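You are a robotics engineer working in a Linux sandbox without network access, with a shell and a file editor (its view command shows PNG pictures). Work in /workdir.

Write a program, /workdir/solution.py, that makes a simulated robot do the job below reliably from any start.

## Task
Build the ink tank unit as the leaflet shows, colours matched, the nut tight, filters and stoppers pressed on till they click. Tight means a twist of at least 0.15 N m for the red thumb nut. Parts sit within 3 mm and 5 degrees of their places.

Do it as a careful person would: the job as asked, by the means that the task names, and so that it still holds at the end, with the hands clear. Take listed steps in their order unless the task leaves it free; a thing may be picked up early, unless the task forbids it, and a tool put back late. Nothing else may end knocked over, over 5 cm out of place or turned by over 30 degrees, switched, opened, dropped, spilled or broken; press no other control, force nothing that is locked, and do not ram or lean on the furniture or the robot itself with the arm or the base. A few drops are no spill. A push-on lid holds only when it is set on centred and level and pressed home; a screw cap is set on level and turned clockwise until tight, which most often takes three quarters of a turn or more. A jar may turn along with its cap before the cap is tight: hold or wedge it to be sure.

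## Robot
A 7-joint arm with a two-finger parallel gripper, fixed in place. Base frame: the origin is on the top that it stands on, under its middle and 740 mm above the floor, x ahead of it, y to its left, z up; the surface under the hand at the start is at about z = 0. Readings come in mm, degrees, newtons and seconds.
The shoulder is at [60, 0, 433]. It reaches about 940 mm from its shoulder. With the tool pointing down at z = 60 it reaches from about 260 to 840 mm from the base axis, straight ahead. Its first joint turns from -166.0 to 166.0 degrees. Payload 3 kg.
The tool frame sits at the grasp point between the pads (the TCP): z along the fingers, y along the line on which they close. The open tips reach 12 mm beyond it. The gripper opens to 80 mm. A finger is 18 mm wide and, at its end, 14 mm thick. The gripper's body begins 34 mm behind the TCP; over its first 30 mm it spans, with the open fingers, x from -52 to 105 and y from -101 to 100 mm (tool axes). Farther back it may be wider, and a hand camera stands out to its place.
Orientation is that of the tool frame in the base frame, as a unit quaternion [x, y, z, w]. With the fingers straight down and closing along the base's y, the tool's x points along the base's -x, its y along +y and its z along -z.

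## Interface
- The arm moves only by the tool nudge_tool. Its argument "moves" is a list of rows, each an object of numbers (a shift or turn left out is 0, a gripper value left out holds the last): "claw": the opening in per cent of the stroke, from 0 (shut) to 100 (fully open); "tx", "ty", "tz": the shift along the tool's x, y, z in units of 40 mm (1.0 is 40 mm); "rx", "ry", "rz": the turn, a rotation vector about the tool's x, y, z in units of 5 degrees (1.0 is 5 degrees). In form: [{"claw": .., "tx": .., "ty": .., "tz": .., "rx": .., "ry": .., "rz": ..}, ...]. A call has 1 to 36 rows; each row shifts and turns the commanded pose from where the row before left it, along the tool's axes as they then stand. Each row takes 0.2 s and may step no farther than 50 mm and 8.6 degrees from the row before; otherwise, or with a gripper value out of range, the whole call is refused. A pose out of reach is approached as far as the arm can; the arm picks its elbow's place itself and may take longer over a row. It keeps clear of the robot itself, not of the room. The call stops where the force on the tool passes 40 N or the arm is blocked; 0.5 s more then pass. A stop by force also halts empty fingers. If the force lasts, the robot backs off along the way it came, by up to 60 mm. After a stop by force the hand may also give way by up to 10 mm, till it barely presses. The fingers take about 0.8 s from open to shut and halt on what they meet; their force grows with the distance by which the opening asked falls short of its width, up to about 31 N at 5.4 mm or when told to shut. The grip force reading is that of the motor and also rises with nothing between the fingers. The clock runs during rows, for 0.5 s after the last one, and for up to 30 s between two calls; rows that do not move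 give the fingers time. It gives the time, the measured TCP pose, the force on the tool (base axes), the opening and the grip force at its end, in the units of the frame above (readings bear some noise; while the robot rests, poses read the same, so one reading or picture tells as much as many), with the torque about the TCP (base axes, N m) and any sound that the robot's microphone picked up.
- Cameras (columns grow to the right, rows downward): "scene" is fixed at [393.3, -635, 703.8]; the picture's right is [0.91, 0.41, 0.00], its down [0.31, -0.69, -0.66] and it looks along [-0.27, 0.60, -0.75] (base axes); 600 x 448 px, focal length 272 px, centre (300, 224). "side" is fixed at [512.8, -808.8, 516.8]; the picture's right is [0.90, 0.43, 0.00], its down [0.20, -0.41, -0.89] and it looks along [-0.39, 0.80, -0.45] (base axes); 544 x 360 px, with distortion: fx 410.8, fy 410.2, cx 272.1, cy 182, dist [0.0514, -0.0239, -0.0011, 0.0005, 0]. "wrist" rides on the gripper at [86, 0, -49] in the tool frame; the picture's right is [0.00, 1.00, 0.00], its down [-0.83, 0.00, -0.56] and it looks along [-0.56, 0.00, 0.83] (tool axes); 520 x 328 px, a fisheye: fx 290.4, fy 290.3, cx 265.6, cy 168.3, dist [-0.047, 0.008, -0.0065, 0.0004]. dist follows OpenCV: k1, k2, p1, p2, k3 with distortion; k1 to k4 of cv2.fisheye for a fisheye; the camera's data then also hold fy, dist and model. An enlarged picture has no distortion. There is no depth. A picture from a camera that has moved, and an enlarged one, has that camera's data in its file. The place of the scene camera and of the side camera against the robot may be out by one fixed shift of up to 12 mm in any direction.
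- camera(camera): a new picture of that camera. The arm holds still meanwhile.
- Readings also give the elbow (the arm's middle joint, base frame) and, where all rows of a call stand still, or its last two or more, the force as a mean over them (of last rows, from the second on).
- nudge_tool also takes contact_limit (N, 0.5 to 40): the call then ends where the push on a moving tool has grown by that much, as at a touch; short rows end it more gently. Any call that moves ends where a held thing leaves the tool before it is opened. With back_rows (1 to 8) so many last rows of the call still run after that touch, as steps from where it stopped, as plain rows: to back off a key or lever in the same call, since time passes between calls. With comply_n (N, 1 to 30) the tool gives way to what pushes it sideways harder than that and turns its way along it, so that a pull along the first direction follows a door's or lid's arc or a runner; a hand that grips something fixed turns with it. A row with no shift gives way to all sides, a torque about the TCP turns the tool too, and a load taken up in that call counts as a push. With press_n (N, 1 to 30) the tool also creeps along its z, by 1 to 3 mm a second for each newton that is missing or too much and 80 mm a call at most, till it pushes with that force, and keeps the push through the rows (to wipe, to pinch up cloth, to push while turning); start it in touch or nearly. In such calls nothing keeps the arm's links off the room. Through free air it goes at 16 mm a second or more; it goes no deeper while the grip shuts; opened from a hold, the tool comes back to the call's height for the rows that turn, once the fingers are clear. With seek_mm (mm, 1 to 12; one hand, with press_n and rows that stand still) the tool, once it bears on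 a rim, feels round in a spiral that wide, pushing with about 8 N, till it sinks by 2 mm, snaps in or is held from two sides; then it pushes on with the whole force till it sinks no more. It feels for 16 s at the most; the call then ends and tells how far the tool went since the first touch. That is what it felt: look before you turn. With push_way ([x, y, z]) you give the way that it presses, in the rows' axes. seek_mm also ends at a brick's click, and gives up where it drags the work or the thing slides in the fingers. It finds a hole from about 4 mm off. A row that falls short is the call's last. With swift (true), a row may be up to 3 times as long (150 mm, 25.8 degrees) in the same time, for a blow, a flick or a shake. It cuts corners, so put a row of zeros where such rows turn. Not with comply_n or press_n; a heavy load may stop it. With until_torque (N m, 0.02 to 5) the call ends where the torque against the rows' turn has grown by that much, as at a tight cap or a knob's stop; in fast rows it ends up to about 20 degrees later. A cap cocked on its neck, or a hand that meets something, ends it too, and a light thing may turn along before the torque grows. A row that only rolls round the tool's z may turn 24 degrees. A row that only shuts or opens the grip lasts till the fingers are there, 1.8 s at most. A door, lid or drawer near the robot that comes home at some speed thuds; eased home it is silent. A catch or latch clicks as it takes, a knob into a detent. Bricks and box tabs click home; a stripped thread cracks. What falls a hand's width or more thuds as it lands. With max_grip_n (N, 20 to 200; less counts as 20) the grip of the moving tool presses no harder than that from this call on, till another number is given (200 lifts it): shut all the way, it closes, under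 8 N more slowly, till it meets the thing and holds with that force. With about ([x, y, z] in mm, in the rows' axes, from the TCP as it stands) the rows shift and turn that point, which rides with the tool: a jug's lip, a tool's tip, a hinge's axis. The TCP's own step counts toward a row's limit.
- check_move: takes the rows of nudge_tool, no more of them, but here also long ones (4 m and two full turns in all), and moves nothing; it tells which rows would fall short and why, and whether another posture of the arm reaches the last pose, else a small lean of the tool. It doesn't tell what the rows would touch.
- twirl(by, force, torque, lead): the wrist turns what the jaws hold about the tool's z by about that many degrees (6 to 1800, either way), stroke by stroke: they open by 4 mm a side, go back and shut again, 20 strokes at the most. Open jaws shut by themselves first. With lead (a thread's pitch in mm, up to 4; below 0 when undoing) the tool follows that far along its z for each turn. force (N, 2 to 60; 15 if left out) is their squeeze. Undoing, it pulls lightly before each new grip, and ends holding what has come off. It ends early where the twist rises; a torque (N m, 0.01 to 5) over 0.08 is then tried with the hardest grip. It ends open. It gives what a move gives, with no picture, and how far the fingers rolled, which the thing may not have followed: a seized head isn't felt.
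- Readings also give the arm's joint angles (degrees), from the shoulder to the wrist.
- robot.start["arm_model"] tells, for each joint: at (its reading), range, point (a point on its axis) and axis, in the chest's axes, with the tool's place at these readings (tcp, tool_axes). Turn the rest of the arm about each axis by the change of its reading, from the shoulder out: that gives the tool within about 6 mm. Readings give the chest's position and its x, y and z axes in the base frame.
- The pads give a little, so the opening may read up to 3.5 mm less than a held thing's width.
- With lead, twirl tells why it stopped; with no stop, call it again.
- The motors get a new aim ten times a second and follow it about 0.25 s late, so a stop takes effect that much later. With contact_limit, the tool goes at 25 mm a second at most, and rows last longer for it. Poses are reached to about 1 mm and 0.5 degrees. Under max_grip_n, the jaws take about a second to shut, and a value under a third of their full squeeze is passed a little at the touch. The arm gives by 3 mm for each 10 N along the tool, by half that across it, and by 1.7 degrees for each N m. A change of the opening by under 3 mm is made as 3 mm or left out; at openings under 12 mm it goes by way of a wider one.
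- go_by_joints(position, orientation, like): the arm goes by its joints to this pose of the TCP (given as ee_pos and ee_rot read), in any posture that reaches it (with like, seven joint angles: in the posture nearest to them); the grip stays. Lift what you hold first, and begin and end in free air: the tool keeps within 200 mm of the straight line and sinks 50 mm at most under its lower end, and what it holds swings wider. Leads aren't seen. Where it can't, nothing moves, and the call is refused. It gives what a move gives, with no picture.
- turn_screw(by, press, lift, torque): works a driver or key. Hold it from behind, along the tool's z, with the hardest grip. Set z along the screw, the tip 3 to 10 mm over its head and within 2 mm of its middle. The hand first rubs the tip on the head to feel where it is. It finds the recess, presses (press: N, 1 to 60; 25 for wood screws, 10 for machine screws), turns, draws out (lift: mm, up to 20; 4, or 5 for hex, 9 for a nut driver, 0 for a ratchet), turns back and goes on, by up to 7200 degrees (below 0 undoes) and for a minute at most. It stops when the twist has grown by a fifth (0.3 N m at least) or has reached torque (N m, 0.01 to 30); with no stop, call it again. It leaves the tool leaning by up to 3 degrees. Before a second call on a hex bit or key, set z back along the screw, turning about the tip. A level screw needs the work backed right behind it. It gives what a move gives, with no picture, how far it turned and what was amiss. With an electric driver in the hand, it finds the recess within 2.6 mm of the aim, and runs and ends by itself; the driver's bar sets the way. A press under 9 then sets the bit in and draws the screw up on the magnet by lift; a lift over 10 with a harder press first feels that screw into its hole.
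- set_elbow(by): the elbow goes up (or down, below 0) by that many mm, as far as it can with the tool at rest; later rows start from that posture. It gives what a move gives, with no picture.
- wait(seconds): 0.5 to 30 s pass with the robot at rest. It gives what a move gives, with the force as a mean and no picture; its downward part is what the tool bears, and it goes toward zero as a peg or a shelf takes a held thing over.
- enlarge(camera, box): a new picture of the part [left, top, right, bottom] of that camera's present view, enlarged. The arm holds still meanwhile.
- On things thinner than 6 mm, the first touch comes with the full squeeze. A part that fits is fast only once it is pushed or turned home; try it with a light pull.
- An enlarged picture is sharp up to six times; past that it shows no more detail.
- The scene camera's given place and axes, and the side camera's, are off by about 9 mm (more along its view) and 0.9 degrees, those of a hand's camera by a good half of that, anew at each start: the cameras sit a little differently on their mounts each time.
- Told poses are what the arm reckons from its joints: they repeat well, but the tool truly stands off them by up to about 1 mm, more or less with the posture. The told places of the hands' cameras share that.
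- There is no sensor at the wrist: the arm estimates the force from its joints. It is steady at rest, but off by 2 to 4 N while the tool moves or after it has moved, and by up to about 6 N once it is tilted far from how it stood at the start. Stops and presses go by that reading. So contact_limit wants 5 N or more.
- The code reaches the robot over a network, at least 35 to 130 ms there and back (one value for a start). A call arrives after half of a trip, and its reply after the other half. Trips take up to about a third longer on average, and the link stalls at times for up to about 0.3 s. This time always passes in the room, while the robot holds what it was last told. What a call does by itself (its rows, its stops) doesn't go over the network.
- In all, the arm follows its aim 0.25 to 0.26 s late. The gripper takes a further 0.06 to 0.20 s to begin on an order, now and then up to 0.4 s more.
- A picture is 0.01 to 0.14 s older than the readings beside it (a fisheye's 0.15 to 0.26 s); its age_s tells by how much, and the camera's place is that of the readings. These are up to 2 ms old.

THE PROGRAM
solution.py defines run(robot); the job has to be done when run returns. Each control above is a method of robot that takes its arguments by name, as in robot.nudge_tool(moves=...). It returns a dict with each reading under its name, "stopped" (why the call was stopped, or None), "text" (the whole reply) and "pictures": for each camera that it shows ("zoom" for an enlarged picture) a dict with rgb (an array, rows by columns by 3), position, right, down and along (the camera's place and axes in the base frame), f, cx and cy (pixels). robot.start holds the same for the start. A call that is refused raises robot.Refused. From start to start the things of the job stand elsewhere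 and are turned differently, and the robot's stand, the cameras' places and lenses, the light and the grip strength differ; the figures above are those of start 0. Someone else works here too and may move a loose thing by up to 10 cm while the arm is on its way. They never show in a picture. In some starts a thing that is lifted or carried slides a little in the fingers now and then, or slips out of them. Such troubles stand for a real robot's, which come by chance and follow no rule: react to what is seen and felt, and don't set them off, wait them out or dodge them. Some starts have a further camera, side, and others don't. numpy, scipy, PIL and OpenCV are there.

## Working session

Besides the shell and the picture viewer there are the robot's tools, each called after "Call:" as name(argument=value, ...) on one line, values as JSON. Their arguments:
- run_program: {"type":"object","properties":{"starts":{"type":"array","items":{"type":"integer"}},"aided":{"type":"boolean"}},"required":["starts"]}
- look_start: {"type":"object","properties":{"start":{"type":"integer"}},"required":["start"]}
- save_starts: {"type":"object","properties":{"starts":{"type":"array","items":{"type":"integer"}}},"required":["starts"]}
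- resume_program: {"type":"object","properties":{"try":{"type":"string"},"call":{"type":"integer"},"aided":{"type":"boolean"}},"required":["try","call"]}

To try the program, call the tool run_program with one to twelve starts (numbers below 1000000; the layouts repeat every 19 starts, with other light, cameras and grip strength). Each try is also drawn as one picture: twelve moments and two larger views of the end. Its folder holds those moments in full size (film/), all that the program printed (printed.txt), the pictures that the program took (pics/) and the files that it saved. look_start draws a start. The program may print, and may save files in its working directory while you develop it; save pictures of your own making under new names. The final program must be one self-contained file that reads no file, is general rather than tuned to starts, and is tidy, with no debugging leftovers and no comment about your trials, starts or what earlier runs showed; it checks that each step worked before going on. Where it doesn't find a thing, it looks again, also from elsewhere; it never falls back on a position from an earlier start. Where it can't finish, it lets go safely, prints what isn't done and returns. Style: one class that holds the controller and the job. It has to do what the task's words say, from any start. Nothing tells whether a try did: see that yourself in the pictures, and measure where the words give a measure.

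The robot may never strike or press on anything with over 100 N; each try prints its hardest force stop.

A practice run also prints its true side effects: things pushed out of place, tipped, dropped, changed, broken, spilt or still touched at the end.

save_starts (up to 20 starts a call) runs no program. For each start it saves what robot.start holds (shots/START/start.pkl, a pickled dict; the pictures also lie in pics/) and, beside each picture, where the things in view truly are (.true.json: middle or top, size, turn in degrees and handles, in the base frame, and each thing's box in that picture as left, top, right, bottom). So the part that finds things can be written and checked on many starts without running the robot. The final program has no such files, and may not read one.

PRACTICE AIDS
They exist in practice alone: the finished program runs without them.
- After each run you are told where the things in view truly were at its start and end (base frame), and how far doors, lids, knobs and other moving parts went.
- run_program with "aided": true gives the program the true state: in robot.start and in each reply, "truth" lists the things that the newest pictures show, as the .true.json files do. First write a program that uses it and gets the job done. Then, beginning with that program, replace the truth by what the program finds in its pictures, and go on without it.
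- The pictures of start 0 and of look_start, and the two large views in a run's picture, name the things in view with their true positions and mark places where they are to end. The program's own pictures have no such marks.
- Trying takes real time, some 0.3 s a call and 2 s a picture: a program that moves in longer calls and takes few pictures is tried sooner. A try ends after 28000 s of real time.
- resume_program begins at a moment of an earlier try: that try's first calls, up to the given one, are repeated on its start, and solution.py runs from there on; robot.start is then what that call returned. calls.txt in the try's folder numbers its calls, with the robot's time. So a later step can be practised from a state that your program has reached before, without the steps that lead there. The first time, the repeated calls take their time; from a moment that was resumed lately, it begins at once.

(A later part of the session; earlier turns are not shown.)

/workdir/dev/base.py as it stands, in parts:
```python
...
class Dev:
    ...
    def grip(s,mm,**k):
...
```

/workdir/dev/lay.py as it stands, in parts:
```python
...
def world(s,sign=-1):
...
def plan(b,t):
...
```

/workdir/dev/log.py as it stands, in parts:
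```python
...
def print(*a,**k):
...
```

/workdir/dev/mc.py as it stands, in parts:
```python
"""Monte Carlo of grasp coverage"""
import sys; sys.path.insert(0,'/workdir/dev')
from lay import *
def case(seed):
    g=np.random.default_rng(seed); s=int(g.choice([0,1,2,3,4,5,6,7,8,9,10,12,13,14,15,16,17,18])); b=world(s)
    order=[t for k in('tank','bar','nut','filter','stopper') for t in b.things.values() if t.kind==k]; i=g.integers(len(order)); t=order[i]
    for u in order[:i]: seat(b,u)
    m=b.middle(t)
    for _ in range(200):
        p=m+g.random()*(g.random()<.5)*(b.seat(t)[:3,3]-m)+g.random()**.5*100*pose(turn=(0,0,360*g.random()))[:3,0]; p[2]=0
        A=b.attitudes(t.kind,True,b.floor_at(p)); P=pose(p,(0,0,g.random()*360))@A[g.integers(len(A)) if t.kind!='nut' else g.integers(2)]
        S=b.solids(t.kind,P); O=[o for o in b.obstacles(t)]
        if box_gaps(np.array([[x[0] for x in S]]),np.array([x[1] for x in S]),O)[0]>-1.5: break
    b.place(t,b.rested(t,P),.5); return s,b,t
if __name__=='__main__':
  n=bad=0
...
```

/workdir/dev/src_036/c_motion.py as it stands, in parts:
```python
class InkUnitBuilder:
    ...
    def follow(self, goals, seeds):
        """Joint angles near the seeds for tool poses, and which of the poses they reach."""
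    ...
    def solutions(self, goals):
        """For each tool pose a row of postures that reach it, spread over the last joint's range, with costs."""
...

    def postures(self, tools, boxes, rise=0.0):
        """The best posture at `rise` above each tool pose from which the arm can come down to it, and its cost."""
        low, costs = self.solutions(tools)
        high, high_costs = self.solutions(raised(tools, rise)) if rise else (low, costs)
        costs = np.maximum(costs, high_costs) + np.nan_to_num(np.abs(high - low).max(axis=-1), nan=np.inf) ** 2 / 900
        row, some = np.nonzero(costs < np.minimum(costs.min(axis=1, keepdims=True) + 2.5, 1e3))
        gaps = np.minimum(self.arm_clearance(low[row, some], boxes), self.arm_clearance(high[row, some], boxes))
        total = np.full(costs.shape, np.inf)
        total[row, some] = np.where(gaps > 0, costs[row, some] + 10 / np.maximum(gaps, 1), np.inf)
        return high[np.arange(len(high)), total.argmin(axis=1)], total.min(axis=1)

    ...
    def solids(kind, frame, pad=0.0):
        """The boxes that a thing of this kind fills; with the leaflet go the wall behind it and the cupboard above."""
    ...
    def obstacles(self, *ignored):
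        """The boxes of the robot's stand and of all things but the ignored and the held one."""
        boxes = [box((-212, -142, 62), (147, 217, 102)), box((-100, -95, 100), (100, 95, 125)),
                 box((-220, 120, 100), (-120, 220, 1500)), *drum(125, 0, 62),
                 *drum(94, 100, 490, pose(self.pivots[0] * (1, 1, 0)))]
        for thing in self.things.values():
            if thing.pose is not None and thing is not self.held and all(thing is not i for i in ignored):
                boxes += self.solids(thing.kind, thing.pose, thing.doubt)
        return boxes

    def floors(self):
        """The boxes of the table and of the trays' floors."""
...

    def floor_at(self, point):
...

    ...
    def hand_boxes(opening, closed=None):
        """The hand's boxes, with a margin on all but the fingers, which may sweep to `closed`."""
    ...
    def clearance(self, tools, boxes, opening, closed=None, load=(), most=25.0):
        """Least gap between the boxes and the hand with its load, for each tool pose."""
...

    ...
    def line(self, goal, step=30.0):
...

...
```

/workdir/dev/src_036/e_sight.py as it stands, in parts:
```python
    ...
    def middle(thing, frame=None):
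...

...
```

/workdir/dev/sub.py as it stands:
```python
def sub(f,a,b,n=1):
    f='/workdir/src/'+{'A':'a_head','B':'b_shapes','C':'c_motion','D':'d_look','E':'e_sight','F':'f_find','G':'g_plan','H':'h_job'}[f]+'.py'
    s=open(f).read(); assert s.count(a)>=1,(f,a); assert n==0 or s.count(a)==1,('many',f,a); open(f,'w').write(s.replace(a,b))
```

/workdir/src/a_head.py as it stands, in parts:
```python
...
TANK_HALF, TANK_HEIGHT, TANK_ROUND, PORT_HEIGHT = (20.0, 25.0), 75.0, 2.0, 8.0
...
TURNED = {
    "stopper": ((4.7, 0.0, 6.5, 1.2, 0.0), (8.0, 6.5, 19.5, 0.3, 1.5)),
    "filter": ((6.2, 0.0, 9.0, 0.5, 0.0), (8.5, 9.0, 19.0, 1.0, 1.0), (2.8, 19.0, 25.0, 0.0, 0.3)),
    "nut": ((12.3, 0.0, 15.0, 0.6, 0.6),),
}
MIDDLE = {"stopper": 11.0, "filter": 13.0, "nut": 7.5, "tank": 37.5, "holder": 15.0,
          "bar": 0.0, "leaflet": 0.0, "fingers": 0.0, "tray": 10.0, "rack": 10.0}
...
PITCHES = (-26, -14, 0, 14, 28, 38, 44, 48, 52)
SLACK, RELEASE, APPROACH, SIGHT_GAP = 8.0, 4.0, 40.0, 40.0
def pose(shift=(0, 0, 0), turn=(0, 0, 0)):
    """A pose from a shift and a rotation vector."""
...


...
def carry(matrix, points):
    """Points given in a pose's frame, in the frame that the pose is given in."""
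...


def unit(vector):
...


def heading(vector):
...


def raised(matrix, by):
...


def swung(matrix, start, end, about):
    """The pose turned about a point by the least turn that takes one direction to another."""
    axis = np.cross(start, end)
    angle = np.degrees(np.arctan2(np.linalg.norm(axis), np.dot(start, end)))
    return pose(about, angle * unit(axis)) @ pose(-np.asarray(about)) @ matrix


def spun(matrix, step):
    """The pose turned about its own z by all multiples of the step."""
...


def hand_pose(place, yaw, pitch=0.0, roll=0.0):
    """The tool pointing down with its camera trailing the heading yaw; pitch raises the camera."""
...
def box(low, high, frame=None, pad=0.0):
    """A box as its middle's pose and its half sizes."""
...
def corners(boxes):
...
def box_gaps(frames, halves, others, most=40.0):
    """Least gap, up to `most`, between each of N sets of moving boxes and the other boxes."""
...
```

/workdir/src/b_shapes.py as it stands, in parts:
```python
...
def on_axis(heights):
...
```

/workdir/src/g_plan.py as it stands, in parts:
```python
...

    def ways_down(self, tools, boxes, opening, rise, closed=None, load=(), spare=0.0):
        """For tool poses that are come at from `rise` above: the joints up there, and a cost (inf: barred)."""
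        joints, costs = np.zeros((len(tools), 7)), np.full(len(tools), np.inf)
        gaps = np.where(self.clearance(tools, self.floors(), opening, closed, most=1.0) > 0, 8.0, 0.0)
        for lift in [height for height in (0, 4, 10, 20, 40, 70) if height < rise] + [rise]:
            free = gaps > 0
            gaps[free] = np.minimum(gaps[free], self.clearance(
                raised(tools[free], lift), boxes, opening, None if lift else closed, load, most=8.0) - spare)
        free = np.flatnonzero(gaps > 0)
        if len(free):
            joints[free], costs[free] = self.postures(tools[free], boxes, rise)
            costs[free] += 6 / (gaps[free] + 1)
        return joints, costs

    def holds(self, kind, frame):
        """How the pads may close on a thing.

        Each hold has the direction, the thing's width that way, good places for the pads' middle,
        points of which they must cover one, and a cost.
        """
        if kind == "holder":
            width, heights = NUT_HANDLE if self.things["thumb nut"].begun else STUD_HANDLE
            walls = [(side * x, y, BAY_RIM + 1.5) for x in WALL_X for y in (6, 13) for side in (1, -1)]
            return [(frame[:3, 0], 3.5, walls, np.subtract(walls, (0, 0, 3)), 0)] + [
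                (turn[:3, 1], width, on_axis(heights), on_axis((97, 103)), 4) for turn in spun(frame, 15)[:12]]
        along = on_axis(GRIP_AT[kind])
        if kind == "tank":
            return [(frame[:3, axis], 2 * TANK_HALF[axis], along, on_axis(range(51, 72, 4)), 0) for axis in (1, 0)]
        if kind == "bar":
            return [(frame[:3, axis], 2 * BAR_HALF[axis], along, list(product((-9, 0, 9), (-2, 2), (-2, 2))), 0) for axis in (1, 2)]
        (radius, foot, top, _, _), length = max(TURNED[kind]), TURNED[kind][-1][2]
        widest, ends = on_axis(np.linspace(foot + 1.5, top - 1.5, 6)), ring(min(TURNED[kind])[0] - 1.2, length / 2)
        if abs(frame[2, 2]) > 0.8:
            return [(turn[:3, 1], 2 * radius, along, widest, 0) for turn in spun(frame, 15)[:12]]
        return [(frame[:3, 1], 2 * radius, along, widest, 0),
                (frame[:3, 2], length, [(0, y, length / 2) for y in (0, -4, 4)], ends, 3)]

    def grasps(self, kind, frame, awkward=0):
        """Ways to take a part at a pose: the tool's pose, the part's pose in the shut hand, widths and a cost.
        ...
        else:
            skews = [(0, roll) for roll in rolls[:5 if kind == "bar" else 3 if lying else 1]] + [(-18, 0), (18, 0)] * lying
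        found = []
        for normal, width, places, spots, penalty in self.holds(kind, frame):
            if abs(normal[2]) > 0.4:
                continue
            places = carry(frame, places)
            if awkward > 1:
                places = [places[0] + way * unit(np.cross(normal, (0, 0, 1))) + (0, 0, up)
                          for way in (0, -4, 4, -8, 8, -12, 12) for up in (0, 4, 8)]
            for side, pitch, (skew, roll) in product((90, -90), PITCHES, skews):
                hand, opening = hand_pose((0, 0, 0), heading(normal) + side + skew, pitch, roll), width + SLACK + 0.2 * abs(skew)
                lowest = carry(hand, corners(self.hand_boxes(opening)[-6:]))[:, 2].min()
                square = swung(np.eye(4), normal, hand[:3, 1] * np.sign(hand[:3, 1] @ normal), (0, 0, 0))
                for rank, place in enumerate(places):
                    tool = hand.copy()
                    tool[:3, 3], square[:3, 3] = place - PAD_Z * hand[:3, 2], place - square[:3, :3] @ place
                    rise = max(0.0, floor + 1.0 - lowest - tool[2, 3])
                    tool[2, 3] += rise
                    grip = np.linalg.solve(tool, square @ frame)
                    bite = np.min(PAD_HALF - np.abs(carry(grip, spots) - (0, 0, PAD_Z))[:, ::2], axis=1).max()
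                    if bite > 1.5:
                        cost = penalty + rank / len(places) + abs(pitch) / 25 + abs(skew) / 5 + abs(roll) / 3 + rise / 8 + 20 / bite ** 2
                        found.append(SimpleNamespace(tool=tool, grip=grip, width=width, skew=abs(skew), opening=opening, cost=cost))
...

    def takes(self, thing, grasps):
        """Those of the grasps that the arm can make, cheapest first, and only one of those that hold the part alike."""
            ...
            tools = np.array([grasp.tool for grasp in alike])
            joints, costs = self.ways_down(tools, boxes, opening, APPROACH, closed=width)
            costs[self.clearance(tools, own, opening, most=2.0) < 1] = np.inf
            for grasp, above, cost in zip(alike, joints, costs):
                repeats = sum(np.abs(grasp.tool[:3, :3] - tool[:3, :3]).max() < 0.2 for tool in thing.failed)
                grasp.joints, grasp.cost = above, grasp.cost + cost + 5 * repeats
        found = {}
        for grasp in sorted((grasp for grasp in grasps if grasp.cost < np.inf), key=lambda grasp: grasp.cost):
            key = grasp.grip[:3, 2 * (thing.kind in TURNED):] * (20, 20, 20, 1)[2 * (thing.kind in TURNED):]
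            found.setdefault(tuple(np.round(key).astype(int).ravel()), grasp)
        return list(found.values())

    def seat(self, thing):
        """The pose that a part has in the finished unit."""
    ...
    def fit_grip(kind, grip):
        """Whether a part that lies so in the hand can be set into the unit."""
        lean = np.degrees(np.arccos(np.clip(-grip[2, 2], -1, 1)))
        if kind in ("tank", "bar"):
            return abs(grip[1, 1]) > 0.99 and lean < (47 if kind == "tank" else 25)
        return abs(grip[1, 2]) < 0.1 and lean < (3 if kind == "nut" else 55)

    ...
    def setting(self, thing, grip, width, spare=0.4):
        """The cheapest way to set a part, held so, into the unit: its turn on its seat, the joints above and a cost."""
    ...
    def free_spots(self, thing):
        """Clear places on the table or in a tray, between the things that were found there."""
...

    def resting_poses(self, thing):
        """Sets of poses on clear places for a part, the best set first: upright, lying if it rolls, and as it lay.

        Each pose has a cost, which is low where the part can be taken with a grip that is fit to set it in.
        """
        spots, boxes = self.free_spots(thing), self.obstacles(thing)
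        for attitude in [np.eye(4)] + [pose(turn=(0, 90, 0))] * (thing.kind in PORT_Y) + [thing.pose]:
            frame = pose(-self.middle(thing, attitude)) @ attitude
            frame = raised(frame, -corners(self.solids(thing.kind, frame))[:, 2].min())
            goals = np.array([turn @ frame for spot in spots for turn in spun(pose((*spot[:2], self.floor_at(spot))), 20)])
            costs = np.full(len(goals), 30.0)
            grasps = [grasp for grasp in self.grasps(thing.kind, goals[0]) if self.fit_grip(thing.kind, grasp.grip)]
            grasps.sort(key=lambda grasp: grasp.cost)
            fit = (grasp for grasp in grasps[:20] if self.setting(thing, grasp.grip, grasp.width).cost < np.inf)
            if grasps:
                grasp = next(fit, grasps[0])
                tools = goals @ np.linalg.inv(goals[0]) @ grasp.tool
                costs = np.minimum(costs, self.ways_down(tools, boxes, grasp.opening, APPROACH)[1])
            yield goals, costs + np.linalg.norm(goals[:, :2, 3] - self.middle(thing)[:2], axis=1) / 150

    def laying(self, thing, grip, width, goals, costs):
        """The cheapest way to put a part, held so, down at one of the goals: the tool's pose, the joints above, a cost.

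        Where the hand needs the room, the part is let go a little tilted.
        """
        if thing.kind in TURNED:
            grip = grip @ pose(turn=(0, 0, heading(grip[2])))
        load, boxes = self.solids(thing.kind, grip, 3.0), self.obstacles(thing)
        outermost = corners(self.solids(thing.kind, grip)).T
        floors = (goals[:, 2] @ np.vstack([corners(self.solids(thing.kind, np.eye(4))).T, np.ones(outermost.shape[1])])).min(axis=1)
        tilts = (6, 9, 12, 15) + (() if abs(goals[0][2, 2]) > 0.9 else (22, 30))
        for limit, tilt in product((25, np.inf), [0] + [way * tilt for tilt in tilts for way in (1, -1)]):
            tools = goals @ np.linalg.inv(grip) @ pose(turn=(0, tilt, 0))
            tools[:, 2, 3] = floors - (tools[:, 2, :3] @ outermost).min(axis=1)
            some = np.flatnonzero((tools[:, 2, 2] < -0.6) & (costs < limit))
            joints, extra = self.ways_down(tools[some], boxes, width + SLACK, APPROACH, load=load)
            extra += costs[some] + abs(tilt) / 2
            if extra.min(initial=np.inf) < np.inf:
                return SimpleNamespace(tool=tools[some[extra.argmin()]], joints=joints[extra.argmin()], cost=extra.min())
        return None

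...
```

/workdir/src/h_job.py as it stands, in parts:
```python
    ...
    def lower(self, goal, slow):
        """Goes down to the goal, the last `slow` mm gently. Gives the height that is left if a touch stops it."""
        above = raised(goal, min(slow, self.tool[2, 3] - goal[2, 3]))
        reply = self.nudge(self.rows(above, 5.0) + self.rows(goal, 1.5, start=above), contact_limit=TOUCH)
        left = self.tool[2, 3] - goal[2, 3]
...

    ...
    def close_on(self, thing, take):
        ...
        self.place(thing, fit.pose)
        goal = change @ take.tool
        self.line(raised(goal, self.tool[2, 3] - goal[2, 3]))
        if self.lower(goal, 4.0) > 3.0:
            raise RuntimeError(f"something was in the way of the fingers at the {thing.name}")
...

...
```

```bash
cd /workdir && for d in runs/018_start0 runs/018_start1 runs/018_start3 runs/028_start0 runs/033_start2 runs/036_start17 runs/036_start7 runs/036_start9; do echo "## $d"; awk '/take[0-9]* cost/{t=$0} /left the tool/ && /#/{print "  " substr(t,1,90); print substr($0,1,70); w=1} w && /sight[0-9]* examine/ && /\[.0\.[6-9]/{print substr($0,1,160); w=0}' $d/log.txt; done; grep -n "" runs/036_start17/calls.txt | sed -n '228,236p;482,490p;808,815p;851,858p;872,878p;1018,1027p' | cut -c1-200
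```

```text
## runs/018_start0
    take194 cost 11.6 w 17 tool z [-0.17, 0.61, -0.78] at [ 349.8 -233.7   25.5] part in han
   #617 go_by_joints {} [ 451.4 -162.8  261.6] F [-0.5 -0.3 -2.3] gap 
  sight196 examine black filter ['0.82/5.7', '0.34/-0.8', '0.33/-0.9'] [ 347.7 -310.5   13.3] axis [ 0.9 -0.5  0. ] err [ 0.3  0.8 -1.7] 0.4s
## runs/018_start1
    take26 cost 3.4 w 50 tool z [-0.24, 0.0, -0.97] at [309.8 218.4  75.5] part in hand [-16
   #70 nudge_tool {} [309.2 219.3 116.6] F [ 1.2 -0.4  0.2] gap 32.0 s
  sight28 examine magenta tank ['0.84/9.8', '0.84/9.8', '0.65/5.7'] [286.4 293.8  42.4] axis [0. 0. 1.] err [-0.6 -0.2 -1.6] 1.2s
## runs/018_start3
    take85 cost 2.9 w 50 tool z [-0.24, -0.0, -0.97] at [386.6 230.   69.5] part in hand [-1
   #227 go_by_joints {} [380.3 272.3 159.2] F [2.1 1.7 0. ] gap 0.0 st
  sight89 examine cyan tank ['0.89/9.6', '0.89/9.4', '0.79/7.2'] [396.9 183.4  18.2] axis [-0.8 -0.6  0. ] err [-0.2 -0.1 -1.8] 0.9s
    take92 cost 3.2 w 50 tool z [-0.0, -0.0, -1.0] at [374.3 165.8  23.6] part in hand [66. 
   #254 go_by_joints {} [390.8 180.4  92.6] F [ 3.2  0.6 -0.8] gap 1.6
  sight94 examine cyan tank ['0.83/8.2', '0.82/7.9', '0.75/6.2'] [410.4 186.6  18.3] axis [-1.  -0.1  0. ] err [-0.5  0.  -1.7] 0.9s
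    take97 cost 2.8 w 50 tool z [-0.0, -0.0, -1.0] at [382.1 182.   23.6] part in hand [66. 
   #272 go_by_joints {} [396.  214.7 143.3] F [ 0.6  0.3 -0.1] gap 0.0
  sight99 examine cyan tank ['0.81/6.7', '0.81/6.7', '0.69/4.9'] [396.2 211.8  18.8] axis [-0.  1. -0.] err [ 0.2 -0.2 -1.2] 0.9s
    take106 cost 2.7 w 50 tool z [-0.21, -0.12, -0.97] at [401.1 360.5  75.5] part in hand [
   #312 go_by_joints {} [437.9 325.8 139.2] F [1.4 0.4 0. ] gap 0.0 st
  sight108 examine cyan tank ['0.10/-5.3', '0.16/-5.4', '0.08/-5.5'] [432.3 359.4  21.5] axis [ 0.7 -0.7 -0. ] err [ 32.  -61.5  -4.5] 1.1s
## runs/028_start0
    take38 cost 5.5 w 50 tool z [-0.0, 0.0, -1.0] at [268.7 239.7  80.6] part in hand [-0.  
   #105 go_by_joints {} [298.6 250.  218.2] F [ 0.5  0.3 -0.2] gap 0.0
  sight40 examine cyan tank ['0.84/9.6', '0.84/9.6', '0.84/9.5'] [286.5 244.   42.2] axis [-0.  0.  1.] err [-0.5  0.  -1.8] 1.6s
    take65 cost 4.4 w 50 tool z [0.2, -0.14, -0.97] at [357.3 147.7  69.5] part in hand [16.
   #190 nudge_tool {} [358.3 146.2 109.2] F [1.8 1.6 1.4] gap 0.0  sto
  sight67 examine magenta tank ['0.72/7.0', '0.72/6.8', '0.72/6.8'] [359.4 149.4  36.6] axis [-0. -0.  1.] err [-0.6  0.4 -1.4] 1.7s
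    take210 cost 2.5 w 50 tool z [0.0, 0.0, -1.0] at [365.1 273.8  75.6] part in hand [-0.  
   #511 nudge_tool {} [364.5 276.5 115.9] F [ 1.3 -0.4 -4. ] gap 16.7 
  sight217 examine yellow tank ['0.92/9.3', '0.92/9.3', '0.92/9.3'] [410.2 308.8  25.1] axis [ 0.2  1.  -0. ] err [ 0.2  0.7 -0.9] 1.4s
## runs/033_start2
    take87 cost 7.7 w 50 tool z [0.0, 0.24, -0.97] at [194.5 238.8  80.5] part in hand [-17.
   #311 go_by_joints {} [157.1 265.4 181.9] F [ 1.6  0.9 -1.1] gap 14.
  sight146 examine black tank ['0.77/8.1', '0.77/8.1', '0.76/8.0'] [415.3 237.5  41.2] axis [-0. -0.  1.] err [-0.7 -1.5 -2.8] 1.3s
## runs/036_start17
    take121 cost 3.1 w 50 tool z [-0.19, -0.15, -0.97] at [368.8 123.7  69.5] part in hand [
   #234 go_by_joints {} [410.8  82.4 127.3] F [-1.1 -0.8  1.1] gap 1.6
  sight123 examine black tank ['0.86/8.0', '0.84/7.5', '0.65/4.3'] [440.2  96.4  23.6] axis [1.  0.3 0. ] err [-1.  -0.4 -1.3] 1.8s
    take226 cost 4.8 w 17 tool z [-0.1, 0.61, -0.79] at [ 383.1 -271.    22. ] part in hand 
   #488 go_by_joints {} [ 447.1 -210.2  244.5] F [ 0.6 -0.8  0.4] gap 
  sight232 examine magenta filter ['0.74/4.6', '0.73/4.5', '0.23/-2.3'] [ 496.9 -201.3    6.8] axis [-0.3 -1.   0. ] err [ 0.  -0.9 -2.2] 0.6s
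    take380 cost 7.1 w 16 tool z [-0.39, 0.68, -0.62] at [ 432.2 -318.7   21.4] part in hand
   #813 go_by_joints {} [ 431.2 -317.1  116.7] F [ 0.8  3.2 -0.7] gap 
  sight382 examine yellow stopper ['0.95/6.0', '0.95/6.0', '0.37/-0.4'] [ 435.2 -299.5   13.3] axis [ 0.4 -0.9 -0. ] err [-0.3 -0.4 -0.7] 0.3s
    take393 cost 11.0 w 16 tool z [0.08, -0.74, -0.67] at [ 238.5 -322.2   21.7] part in han
   #856 go_by_joints {} [ 276.6 -339.   195.3] F [-0.1  1.2  0.7] gap 
  sight395 examine black stopper ['0.90/5.5', '0.90/5.4', '0.36/-0.4'] [ 266.6 -365.6   12.9] axis [-0. -1. -0.] err [-0.4 -0.4 -1.1] 0.4s
    take399 cost 7.7 w 16 tool z [0.02, 0.74, -0.67] at [ 266.3 -375.7   21.7] part in hand 
   #876 go_by_joints {} [ 344.4 -169.6  155.2] F [ 4.1  4.3 -2.2] gap 
  sight401 examine black stopper ['0.95/6.1', '0.95/6.1', '0.54/1.5'] [ 334.7 -190.9   13.6] axis [-0.5  0.9 -0. ] err [ 0.2 -0.  -0.4] 0.4s
    take464 cost 3.2 w 16 tool z [0.0, 0.0, -1.0] at [ 423.8 -313.4   28.6] part in hand [ 0
   #1025 go_by_joints {} [432.2  -5.9 196.2] F [-0.3  0.4  1.7] gap 0.
  sight466 examine yellow stopper ['0.93/5.7', '0.92/5.7', '0.92/5.6'] [436.5 -30.5   7.3] axis [-0.5  0.8  0. ] err [ 0.2 -0.6 -0.8] 0.4s
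## runs/036_start7
    take243 cost 6.8 w 16 tool z [0.0, 0.0, -1.0] at [ 171.7 -407.6   13.1] part in hand [13
   #485 go_by_joints {} [ 329.9 -328.3   88.8] F [1.1 0.6 2. ] gap 0.0
  sight245 examine cyan stopper ['0.94/6.0', '0.93/5.8', '0.25/-1.5'] [ 332.6 -353.7   13.6] axis [ 0.9  0.5 -0. ] err [ 0.6 -0.3 -0.4] 0.4s
    take299 cost 14.7 w 16 tool z [0.04, -0.69, -0.72] at [ 243.4 -346.2   21.8] part in han
   #647 go_by_joints {} [ 280.  -313.1  109.2] F [-2.   0.4  0.9] gap 
  sight305 examine black stopper ['0.87/5.2', '0.55/1.8', '0.51/1.2'] [ 170.  -366.2   13.6] axis [-0.2  1.  -0. ] err [ 0.3 -0.4 -0.4] 0.4s
## runs/036_start9
    take37 cost 5.1 w 40 tool z [-0.43, -0.1, -0.9] at [198.  208.   80.3] part in hand [31.
   #83 go_by_joints {} [197.3 207.2 197. ] F [0.1 0.  0.1] gap 0.0  st
  sight55 examine cyan tank ['0.05/-6.2', '0.09/-6.4', '0.05/-7.4'] [193.2 180.3  28. ] axis [ 0.8 -0.6 -0. ] err [-11.5  45.    0.9] 1.8s
228:228 366.6 s enlarge
229:229 367.5 s nudge_tool
230:230 370.2 s nudge_tool
231:231 371.7 s nudge_tool
232:232 372.8 s wait
233:233 374.4 s nudge_tool
234:234 376.4 s go_by_joints
235:235 377.5 s wait
236:236 379.2 s nudge_tool
482:482 934.6 s nudge_tool
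483:483 937.4 s nudge_tool
484:484 938.4 s nudge_tool
485:485 939.5 s wait
486:486 941.1 s nudge_tool
487:487 942.2 s go_by_joints
488:488 944.1 s go_by_joints
489:489 945.2 s wait
490:490 946.5 s go_by_joints
808:808 1444.8 s nudge_tool
809:809 1445.8 s nudge_tool
810:810 1446.9 s wait
811:811 1448.2 s nudge_tool
812:812 1450.0 s go_by_joints
813:813 1452.3 s go_by_joints
814:814 1453.4 s wait
815:815 1455.2 s nudge_tool
851:851 1512.9 s nudge_tool
852:852 1514.1 s nudge_tool
853:853 1515.2 s wait
854:854 1516.5 s nudge_tool
855:855 1518.1 s go_by_joints
856:856 1519.8 s go_by_joints
857:857 1520.9 s wait
858:858 1522.8 s go_by_joints
872:872 1540.6 s nudge_tool
873:873 1541.6 s nudge_tool
874:874 1542.7 s wait
875:875 1544.2 s nudge_tool
876:876 1547.5 s go_by_joints
877:877 1548.6 s wait
878:878 1550.4 s nudge_tool
1018:1018 1768.9 s nudge_tool
1019:1019 1770.0 s wait
1020:1020 1771.4 s nudge_tool
1021:1021 1772.8 s go_by_joints
1022:1022 1774.5 s go_by_joints
1023:1023 1777.0 s go_by_joints
1024:1024 1779.6 s go_by_joints
1025:1025 1781.7 s go_by_joints
1026:1026 1782.8 s wait
1027:1027 1784.5 s go_by_joints
```

```bash
cd /workdir && cat > dev/why.py <<'E'
import sys; sys.path.insert(0,'/workdir/dev')
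from mc import *
def why(b,t,level=2,top=6):
    G=b.grasps(t.kind,t.pose,level); boxes=b.obstacles(t); own=b.solids(t.kind,t.pose); print(t.name,b.middle(t),t.pose[:3,2],len(G),'grasps')
    names=['plat','foot','pole']+['base']*4+['col']*4
    for u in b.things.values():
        if u.pose is not None and u is not t: names+=[u.name]*len(b.solids(u.kind,u.pose))
    res=[]
    for op,w in {(g.opening,g.width) for g in G}:
        A=[g for g in G if (g.opening,g.width)==(op,w)]; T=np.array([g.tool for g in A])
        c=np.array([b.clearance(T,b.floors(),op,w,most=8.),b.clearance(T,boxes,op,w,most=8.),b.clearance(raised(T,20),boxes,op,most=8.),b.clearance(raised(T,40),boxes,op,most=8.),b.clearance(T,own,op,most=8.)-1]).T
        res+=list(zip(c.tolist(),A))
    res.sort(key=lambda r:-min(r[0])); ik=b.postures(np.array([r[1].tool for r in res[:1500]]),boxes,40.)[1]
    print(' free',sum(min(r[0])>0 for r in res),'ik ok',sum((min(r[0])>0)&(k<np.inf) for r,k in zip(res,ik)))
    for (c,g),k in [x for x in zip(res,ik) if x[1]<np.inf][:top]:
        hb=b.hand_boxes(g.opening,g.width); T=raised(g.tool,(0,0,20,40,0)[int(np.argmin(c))])
        m=np.array([[box_gaps((T@h[0])[None,None],h[1][None],[o],25.)[0] for o in boxes] for h in hb]); i,j=np.unravel_index(m.argmin(),m.shape)
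        print('  ',np.array(c),'z',g.tool[:3,2].round(2).tolist(),'x',g.tool[:3,0].round(2).tolist(),'at',g.tool[:3,3],'hand',i,names[j],'ik %.1f'%k)
if __name__=='__main__':
    for a in sys.argv[1:]:
        if ':' in a: s,n=a.split(':'); b=world(int(s)); t=b.things[n.replace('_',' ')]; [seat(b,u) for k in('tank','bar','nut','filter') for u in b.things.values() if u.kind==k]
        else: s,b,t=case(int(a))
        why(b,t,top=3)
E
python3 dev/why.py 10:yellow_stopper 16:yellow_stopper 5:magenta_stopper 193 134 3 11 65 116 233 58
```

```text
yellow stopper [168.   10.3  14.3] [-0.8 -0.5  0. ] 10710 grasps
 free 0 ik ok 0
   [  1.   -3.6 -10.2 -10.7  -0.3] z [-0.44, -0.0, -0.9] x [0.9, 0.0, -0.44] at [174.4  13.6  21.7] hand 3 col ik 4.9
   [  1.   -3.6 -10.2 -10.7  -0.3] z [-0.44, -0.0, -0.9] x [0.9, 0.0, -0.44] at [174.4  13.6  21.7] hand 3 col ik 4.9
   [ -2.8 -10.7  -8.   -8.   -1.2] z [-0.76, 0.3, -0.58] x [-0.43, 0.44, 0.79] at [173.7   6.7  27.1] hand 3 magenta stopper ik 2.1
yellow stopper [702.3 150.2  15. ] [0.3 1.  0. ] 22730 grasps
 free 1375 ik ok 1267
   [2.8 3.2 8.  8.  4.2] z [-0.32, 0.26, -0.91] x [0.92, 0.3, -0.24] at [706.9 147.1  26. ] hand 10 fittings tray ik 2.2
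   [2.8 3.2 8.  8.  4.2] z [-0.32, 0.26, -0.91] x [-0.92, -0.3, 0.24] at [706.9 147.1  26. ] hand 7 fittings tray ik 1.5
   [3.9 2.7 8.  8.  4.1] z [-0.17, 0.3, -0.94] x [-0.87, -0.48, -0.0] at [702.5 148.   26.1] hand 7 fittings tray ik 1.5
magenta stopper [172.2 -97.    8.3] [-0.6  0.8  0. ] 10710 grasps
 free 0 ik ok 0
   [ 1.3 -1.4  4.7  4.7 -0.4] z [-0.67, 0.05, -0.74] x [-0.71, -0.35, 0.62] at [175.2 -98.2  23.2] hand 7 fittings tray ik 2.5
   [ 1.3 -1.4  4.7  4.7 -0.4] z [-0.67, 0.05, -0.74] x [-0.71, -0.35, 0.62] at [175.2 -98.2  23.2] hand 7 fittings tray ik 2.5
   [ 1.3 -1.4  4.7  4.7 -0.4] z [-0.67, 0.05, -0.74] x [-0.71, -0.35, 0.62] at [175.2 -98.2  23.2] hand 7 fittings tray ik 2.5
magenta filter [839.3 373.1  14.8] [-0.1  1.   0. ] 7734 grasps
 free 5881 ik ok 0
black stopper [ 176.9 -116.9   14.3] [0.4 0.9 0. ] 10710 grasps
 free 0 ik ok 0
   [ 1.  -0.9  8.   8.  -0.1] z [-0.44, 0.34, -0.83] x [-0.88, -0.01, 0.47] at [ 174.1 -117.7   30.3] hand 4 plat ik 2.9
   [ 1.  -1.2  8.   8.   3.6] z [-0.49, 0.08, -0.87] x [-0.87, -0.18, 0.47] at [ 178.  -118.3   26.4] hand 7 fittings tray ik 4.3
   [ 1.  -1.2  8.   8.   3.6] z [-0.49, 0.08, -0.87] x [-0.87, -0.18, 0.47] at [ 178.  -118.3   26.4] hand 7 fittings tray ik 4.3
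magenta tank [444.3   3.5  25.3] [-0.1  1.   0. ] 4309 grasps
 free 0 ik ok 0
   [ 8.  -1.4  7.7  8.  -1.5] z [0.33, -0.25, -0.91] x [-0.07, -0.97, 0.24] at [441.2  24.8  36.3] hand 0 leaflet ik 4.0
   [ 8.  -1.   8.   8.  -1.5] z [0.33, -0.25, -0.91] x [-0.07, -0.97, 0.24] at [440.7  28.7  36.3] hand 0 leaflet ik 4.0
   [ 8.  -0.9  6.1  8.  -1.5] z [0.33, -0.25, -0.91] x [-0.07, -0.97, 0.24] at [440.3  32.7  36.3] hand 3 black tank ik 4.0
magenta tank [432.7 158.8  25.3] [-1.   0.1  0. ] 4309 grasps
 free 0 ik ok 0
   [ 8.   0.9  4.6  4.6 -0.8] z [-0.39, 0.3, -0.87] x [-0.84, 0.26, 0.47] at [417.7 159.9  36.2] hand 0 black tank ik 1.7
   [ 6.8 -0.3  1.1  1.1 -1.6] z [-0.18, 0.37, -0.91] x [-0.96, 0.13, 0.24] at [417.  159.7  32.3] hand 0 black tank ik 2.3
   [ 6.8 -1.6  0.7  1.  -1.6] z [-0.18, 0.37, -0.91] x [-0.96, 0.13, 0.24] at [413.  160.2  32.3] hand 0 black tank ik 2.4
cyan tank [253.3 396.3  26.3] [-0.8  0.6  0. ] 4217 grasps
 free 0 ik ok 0
   [ 8.  -0.3  6.3  8.   1.4] z [0.48, -0.5, -0.72] x [0.5, -0.52, 0.69] at [228.5 414.6  36.7] hand 0 yellow tank ik 1.7
   [ 8.  -0.8  8.   8.   1.4] z [0.48, -0.5, -0.72] x [0.5, -0.52, 0.69] at [225.3 416.9  36.7] hand 10 clamp bar ik 1.7
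   [ 8.  -0.9  7.3  8.   1.4] z [0.43, -0.44, -0.79] x [0.55, -0.56, 0.62] at [225.5 416.7  36.9] hand 10 clamp bar ik 1.7
yellow tank [207.5 210.   26.3] [ 0.2 -1.   0. ] 4217 grasps
 free 0 ik ok 0
   [ 1.  -3.3  3.9  6.7 -4.2] z [-0.53, 0.42, -0.74] x [-0.28, 0.73, 0.62] at [215.5 176.7  33.3] hand 7 tank tray ik 3.0
   [ 1.  -3.3  3.9  6.7 -4.2] z [-0.53, 0.42, -0.74] x [-0.28, 0.73, 0.62] at [215.5 176.7  33.3] hand 7 tank tray ik 3.0
   [ 4.4 -2.9  5.4  6.7 -4.2] z [-0.53, 0.42, -0.74] x [-0.28, 0.73, 0.62] at [215.5 176.7  36.7] hand 0 plat ik 3.0
magenta tank [404.9 308.8  25.3] [0.7 0.7 0. ] 4309 grasps
 free 0 ik ok 0
   [ 6.8 -1.4 -1.4 -1.4 -1.6] z [0.4, -0.09, -0.91] x [-0.7, -0.67, -0.24] at [418.3 323.3  32.3] hand 10 black tank ik 2.4
   [ 6.8 -1.4 -1.4 -1.4 -1.6] z [0.4, -0.09, -0.91] x [0.7, 0.67, 0.24] at [418.3 323.3  32.3] hand 7 black tank ik 2.6
   [ 6.8  0.9  0.9  0.9 -1.6] z [0.4, -0.09, -0.91] x [-0.7, -0.67, -0.24] at [415.5 320.5  32.3] hand 10 black tank ik 2.4
clamp bar [ 46.  265.4  19.6] [0. 0. 1.] 4636 grasps
 free 0 ik ok 0
   [ 0.6  1.4  4.8  8.  -1.8] z [-0.41, -0.71, -0.58] x [-0.5, -0.36, 0.79] at [ 47.4 267.8  30.5] hand 0 tank tray ik 1.6
   [ 0.6 -0.6  7.9  8.  -1.8] z [-0.41, -0.71, -0.58] x [-0.5, -0.36, 0.79] at [ 54.6 271.2  30.5] hand 0 tank tray ik 1.6
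   [ 4.6  0.4  4.1  8.  -1.9] z [-0.37, -0.68, -0.63] x [-0.55, -0.39, 0.74] at [ 47.3 267.7  30.7] hand 0 plat ik 1.6
```

```bash
cd /workdir && cat > /tmp/v4.py <<'E'
import sys; sys.path.insert(0,'/workdir/dev')
from mc import *
b=world(16); t=b.things['yellow stopper']; [seat(b,u) for k in('tank','bar','nut','filter') for u in b.things.values() if u.kind==k]; seat(b,b.things['cyan stopper']); seat(b,b.things['magenta stopper'])
T=b.takes(t,b.grasps(t.kind,t.pose,0)); print(len(T))
for k in T[:5]: print(k.cost,k.width,k.tool[:3,2],k.tool[:3,1],k.grip[:3,3],[b.laying(t,k.grip,k.width,*r) is not None for r in b.resting_poses(t)])
E
python3 /tmp/v4.py
```

```text
8
11.127855931206215 19.5 [ 0.  0. -1.] [-0.1  1.   0. ] [-4.  -9.8  3.3] [False, False, False]
11.308312960790076 19.5 [-0. -0. -1.] [ 0.1 -1.   0. ] [4.  9.8 3.3] [False, False, False]
12.008299339306609 19.5 [ 0.  0. -1.] [-0.1  1.   0. ] [ 0.  -9.8  3.3] [False, False, False]
12.191257716473329 19.5 [-0. -0. -1.] [ 0.1 -1.   0. ] [-0.   9.7  3.3] [False, False, False]
14.602880338310666 19.5 [ 0.3  0.1 -1. ] [0.2 1.  0.2] [ -3.6 -10.    5.4] [False, True, True]
```

```bash
cd /workdir && cat > /tmp/e.py <<'E'
import sys; sys.path.insert(0,'/workdir/dev')
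from sub import sub
s=open('/workdir/src/g_plan.py').read()
a=s.index('    def ways_down(self'); z=s.index('    def holds(self')
s=s[:a]+'''    def ways_down(self, tools, boxes, opening, rise, closed=None, load=(), spare=0.0, back=raised):
        """For tool poses that are come at from `rise` back, as a rule above: the joints there, and a cost (inf: barred)."""
        joints, costs = np.zeros((len(tools), 7)), np.full(len(tools), np.inf)
        gaps = np.where(self.clearance(tools, self.floors(), opening, closed, most=1.0) > 0, 8.0, 0.0)
        for lift in [height for height in (0, 4, 10, 20, 40, 70) if height < rise] + [rise]:
            free = gaps > 0
            gaps[free] = np.minimum(gaps[free], self.clearance(
                back(tools[free], lift), boxes, opening, None if lift else closed, load, most=8.0) - spare)
        free = np.flatnonzero(gaps > 0)
        if len(free):
            joints[free], costs[free] = self.postures(tools[free], boxes, back(tools[free], rise))
            costs[free] += 6 / (gaps[free] + 1)
        return joints, costs

'''+s[z:]
a=s.index('    def resting_poses(self')
s=s[:a]+'''    def resting_poses(self, thing):
        """Sets of poses on clear places for a part, the best set first: upright, lying if it rolls, and as it lay.

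        Each pose has a cost, which is low where the part can be taken so as to set it in, or else to stand it up.
        """
        spots, boxes, up = self.free_spots(thing), self.obstacles(thing), np.abs(thing.pose[2, :3]).argmax()
        flat = swung(thing.pose, thing.pose[:3, up] * thing.pose[2, up], (0, 0, 1), (0, 0, 0))
        for attitude in [np.eye(4)] + [pose(turn=(0, 90, 0))] * (thing.kind in TURNED) + [flat]:
            frame = pose(-self.middle(thing, attitude)) @ attitude
            frame = raised(frame, -corners(self.solids(thing.kind, frame))[:, 2].min())
            goals = np.array([turn @ frame for spot in spots for turn in spun(pose((*spot[:2], self.floor_at(spot))), 20)])
            costs = np.full(len(goals), 30.0)
            grasps = sorted((grasp for grasp in self.grasps(thing.kind, goals[0]) if lean_of(grasp.grip) < 55),
                            key=lambda grasp: (not self.fit_grip(thing.kind, grasp.grip), grasp.cost))
            fit = (grasp for grasp in grasps[:20] if self.setting(thing, grasp.grip, grasp.width).cost < np.inf)
            if grasps:
                grasp = next(fit, grasps[0])
                tools = goals @ np.linalg.inv(goals[0]) @ grasp.tool
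                costs = np.minimum(costs, self.ways_down(tools, boxes, grasp.opening, APPROACH)[1])
            yield goals, costs + np.linalg.norm(goals[:, :2, 3] - self.middle(thing)[:2], axis=1) / 150

    def laying(self, thing, grip, width, goals, costs):
        """The cheapest way to put a part, held so, down at one of the goals: the tool's pose, the joints above, a cost.

        Where the hand needs the room, the part is let go a little tilted, or just off the floor if it is to lie.
        """
        if thing.kind in TURNED:
            grip = grip @ pose(turn=(0, 0, heading(grip[2])))
        load, boxes, lying = self.solids(thing.kind, grip, 3.0), self.obstacles(thing), bool(abs(goals[0][2, 2]) < 0.9)
        fingers = [(frame, half + 0.5) for frame, half in self.hand_boxes(width + SLACK)[-6:]]
        outermost = corners(self.solids(thing.kind, grip) + fingers * lying).T
        floors = goals[:, 2, 3] + (goals[:, 2, :3] @ corners(self.solids(thing.kind, np.eye(4))).T).min(axis=1)
        tilts = (6, 9, 12, 15) + (22, 30) * lying
        for limit, tilt in product((25, np.inf), [0] + [way * tilt for tilt in tilts for way in (1, -1)]):
            tools = goals @ np.linalg.inv(grip) @ pose(turn=(0, tilt, 0))
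            tools[:, 2, 3] = floors - (tools[:, 2, :3] @ outermost).min(axis=1)
            some = np.flatnonzero((tools[:, 2, 2] < -0.55) & (costs < limit))
            joints, extra = self.ways_down(tools[some], boxes, width + SLACK, APPROACH, load=load)
            extra += costs[some] + abs(tilt) / 2
            if extra.min(initial=np.inf) < np.inf:
                return SimpleNamespace(tool=tools[some[extra.argmin()]], joints=joints[extra.argmin()], cost=extra.min())
        return None

    def roundabout_take(self, thing):
        """A grasp with which the part can be put down again so that it is better to take."""
        for awkward in range(3):
            takes = {}
            for take in self.takes(thing, self.grasps(thing.kind, thing.pose, awkward)):
                takes.setdefault(tuple(np.round(20 * take.grip[:3, 2]).astype(int)), take)
            for goals, costs in self.resting_poses(thing) if takes else []:
                best, least = None, np.inf
                for take in takes.values():
                    laying = take.cost + 6 < least and self.laying(thing, take.grip, take.width, goals, costs)
                    if laying and take.cost + laying.cost < least:
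                        best, least = take, take.cost + laying.cost
                if best:
                    return best
        raise RuntimeError(f"I find no way to take the {thing.name}")

    def way_up(self):
        """Shifts that take the held part up from where it lay, round anything that overhangs it."""
        boxes, load, plans = self.obstacles(), self.load(), []
        least = min(self.clearance(self.tool, boxes, self.gap, load=load)[0] - 0.5, 2.0)
        for lift, far, angle in [(16, 0, 0)] + list(product((16, 2), (15, 25, 50, 75, 110), range(0, 360, 30))):
            aside = pose(turn=(0, 0, angle))[:3, 0] * far + (0, 0, 16)
            shifts = np.vstack([np.linspace((0, 0, lift), aside, 8), np.linspace(aside, aside + (0, 0, 110), 12)])
            tools = np.array([pose(shift) for shift in shifts]) @ self.tool
            gap = self.clearance(tools, boxes, self.gap, load=load).min()
            if all(gap > plan[0] for plan in plans) and self.follow(tools[[7, 10]], self.joints)[1].all():
                plans.append((gap, [(0, 0, lift), aside] * (far > 0) + [aside + (0, 0, APPROACH - 16)]))
                if gap > least:
                    break
        return plans[-1][1] if plans else [(0, 0, 16)]
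'''
open('/workdir/src/g_plan.py','w').write(s)
sub('G','''            joints, costs = self.ways_down(tools, boxes, opening, APPROACH, closed=width)
            costs[self.clearance(tools, own, opening, most=2.0) < 1] = np.inf
            for grasp, above, cost in zip(alike, joints, costs):
                repeats = sum(np.abs(grasp.tool[:3, :3] - tool[:3, :3]).max() < 0.2 for tool in thing.failed)
                grasp.joints, grasp.cost = above, grasp.cost + cost + 5 * repeats
''','''            joints, costs = self.ways_down(tools, boxes, opening, APPROACH, closed=width)
            barred = costs == np.inf
            joints[barred], costs[barred] = self.ways_down(tools[barred], boxes, opening, APPROACH, closed=width, back=backed)
            costs[self.clearance(tools, own, opening, most=2.0) < 0.8] = np.inf
            for grasp, above, cost, slanting in zip(alike, joints, costs, barred):
                repeats = sum(np.abs(grasp.tool[:3, :3] - tool[:3, :3]).max() < 0.2 for tool in thing.failed)
                grasp.joints, grasp.cost = above, grasp.cost + cost + 5 * repeats + 3 * slanting
                grasp.start = (backed if slanting else raised)(grasp.tool, APPROACH) if cost < np.inf else None
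''')
sub('G','''        lean = np.degrees(np.arccos(np.clip(-grip[2, 2], -1, 1)))
        if kind in ("tank", "bar"):
            return abs(grip[1, 1]) > 0.99 and lean < (47 if kind == "tank" else 25)
        return abs(grip[1, 2]) < 0.1 and lean < (3 if kind == "nut" else 55)''','''        if kind in ("tank", "bar"):
            return abs(grip[1, 1]) > 0.99 and lean_of(grip) < (47 if kind == "tank" else 25)
        return abs(grip[1, 2]) < 0.1 and lean_of(grip) < (3 if kind == "nut" else 55)''')
sub('G','''            return [(frame[:3, axis], 2 * TANK_HALF[axis], along, on_axis(range(51, 72, 4)), 0) for axis in (1, 0)]''',
'''            core = list(product((-12, 0, 12), (-17, -8, 0, 8, 17), range(11, 72, 5)))
            return [(frame[:3, axis], 2 * TANK_HALF[axis], along, core, 0) for axis in (1, 0)]''')
sub('G','''                places = [places[0] + way * unit(np.cross(normal, (0, 0, 1))) + (0, 0, up)
                          for way in (0, -4, 4, -8, 8, -12, 12) for up in (0, 4, 8)]
            for side, pitch, (skew, roll) in product((90, -90), PITCHES, skews):
                hand, opening = hand_pose((0, 0, 0), heading(normal) + side + skew, pitch, roll), width + SLACK + 0.2 * abs(skew)
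''','''                start, step = (carry(frame, (0, 0, 45)), 10) if kind == "tank" else (places[0], 4)
                places = [start + step * (way * unit(np.cross(normal, (0, 0, 1))) + (0, 0, up))
                          for way in (0, -1, 1, -2, 2, -3, 3) for up in range(3 + (kind == "tank"))]
            for side, pitch, (skew, roll) in product((90, -90), PITCHES, skews):
                hand = hand_pose((0, 0, 0), heading(normal) + side + skew, pitch, roll)
                opening = width + SLACK + 0.2 * (abs(skew) + abs(roll) * (kind not in TURNED))
''')
sub('G','''                    bite = np.min''','''                    if kind in ("nut", "bar") and grip[2, 2] > 0:
                        grip = grip @ pose((0, 0, 2 * MIDDLE[kind]), (180, 0, 0))
                    bite = np.min''')
sub('A','''def swung(''','''def backed(tool, by):
    return tool @ pose((0, 0, -by))


def lean_of(grip):
    """How far from straight down the tool points when the part that it holds stands upright."""
    return np.degrees(np.arccos(np.clip(-grip[2, 2], -1, 1)))


def swung(''')
sub('C','''    def postures(self, tools, boxes, rise=0.0):
        """The best posture at `rise` above each tool pose from which the arm can come down to it, and its cost."""''','''    def postures(self, tools, boxes, starts=None):
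        """The best posture at each tool pose, or at its start, from which the arm can come to it, and its cost."""''')
sub('C','''self.solutions(raised(tools, rise)) if rise else (low, costs)''','''(low, costs) if starts is None else self.solutions(starts)''')
sub('C','box((-212, -142, 62), (147, 217, 102))','box((-211, -141, 63), (146, 216, 101))')
sub('H','''        above = raised(goal, min(slow, self.tool[2, 3] - goal[2, 3]))
''','''        way = self.tool[:3, 3] - goal[:3, 3]
        above = pose(unit(way) * min(slow, np.linalg.norm(way))) @ goal
''')
sub('H','''        goal = change @ take.tool
        self.line(raised(goal, self.tool[2, 3] - goal[2, 3]))
''','''        goal = change @ take.tool
        self.line(change @ take.start)
''')
E
python3 /tmp/e.py; sed -i 's/boxes,40.)\[1\]/boxes)[1]/' dev/why.py
python3 - <<'E'
s=open('/workdir/dev/mc.py').read()
s=s.replace("for u in order[:i]: seat(b,u)","for u in order[:i]+[u for u in order if u.kind==t.kind and u is not t]: seat(b,u)").replace("g.random()*(g.random()<.5)*","g.random()*.7*(g.random()<.3)*")
open('/workdir/dev/mc.py','w').write(s)
E
(timeout 570 python3 dev/mc.py 0 200 > /tmp/l1.txt 2>&1 &) ; timeout 200 python3 dev/lay.py 10 16 5; timeout 420 python3 dev/mc.py 200 350 | grep -v "set1([0-9]\{1\})";  cat /tmp/l1.txt | grep -v "set1([0-9]\{1\})"
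```

```text
10 ['yellow stopper [170.   11.7]: NONE 6.1s / set0(12) 21 3.1s']
16 []
5 ['magenta stopper [173.8 -99. ]: NONE 4.0s / NONE 4.2s']
276 L 12 magenta stopper [919.3 308.3   8.3] [-0.8 -0.6  0. ] in holder [469.3  42.3] NONE 12.1s
278 L 9 black filter [769.8 477.8   8.8] [-1.   0.1  0. ] in holder [319.8 211.8] NONE 3.2s
336 L 6 black stopper [ 217.9 -295.5   14.3] [-0.8  0.6  0. ] in holder [345.5 -48.1] set0(11) 26 2.0s
bad 2 of 150
99 L 18 magenta filter [854.6 307.4   8.8] [-1.  -0.1  0. ] in holder [454.6  41.4] NONE 4.4s
108 L 0 magenta stopper [136.5 -43.    8.3] [0.7 0.7 0. ] in holder [  93.  -129.5] NONE 7.9s
111 L 8 yellow tank [140.  113.9  25.3] [-0.5 -0.8  0. ] in holder [ -63.9 -126. ] NONE 2.6s
120 L 5 magenta stopper [ 114.6 -121.7    8.3] [ 0.8 -0.6  0. ] in holder [504.9 -48.6] NONE 5.7s
141 L 7 cyan stopper [184.  -44.8   8.3] [-0.2 -1.   0. ] in holder [ 94.8 -82. ] NONE 10.3s
193 L 12 magenta filter [839.3 373.1  14.8] [-0.1  1.   0. ] in holder [389.3 107.1] NONE 11.5s
bad 6 of 200
```

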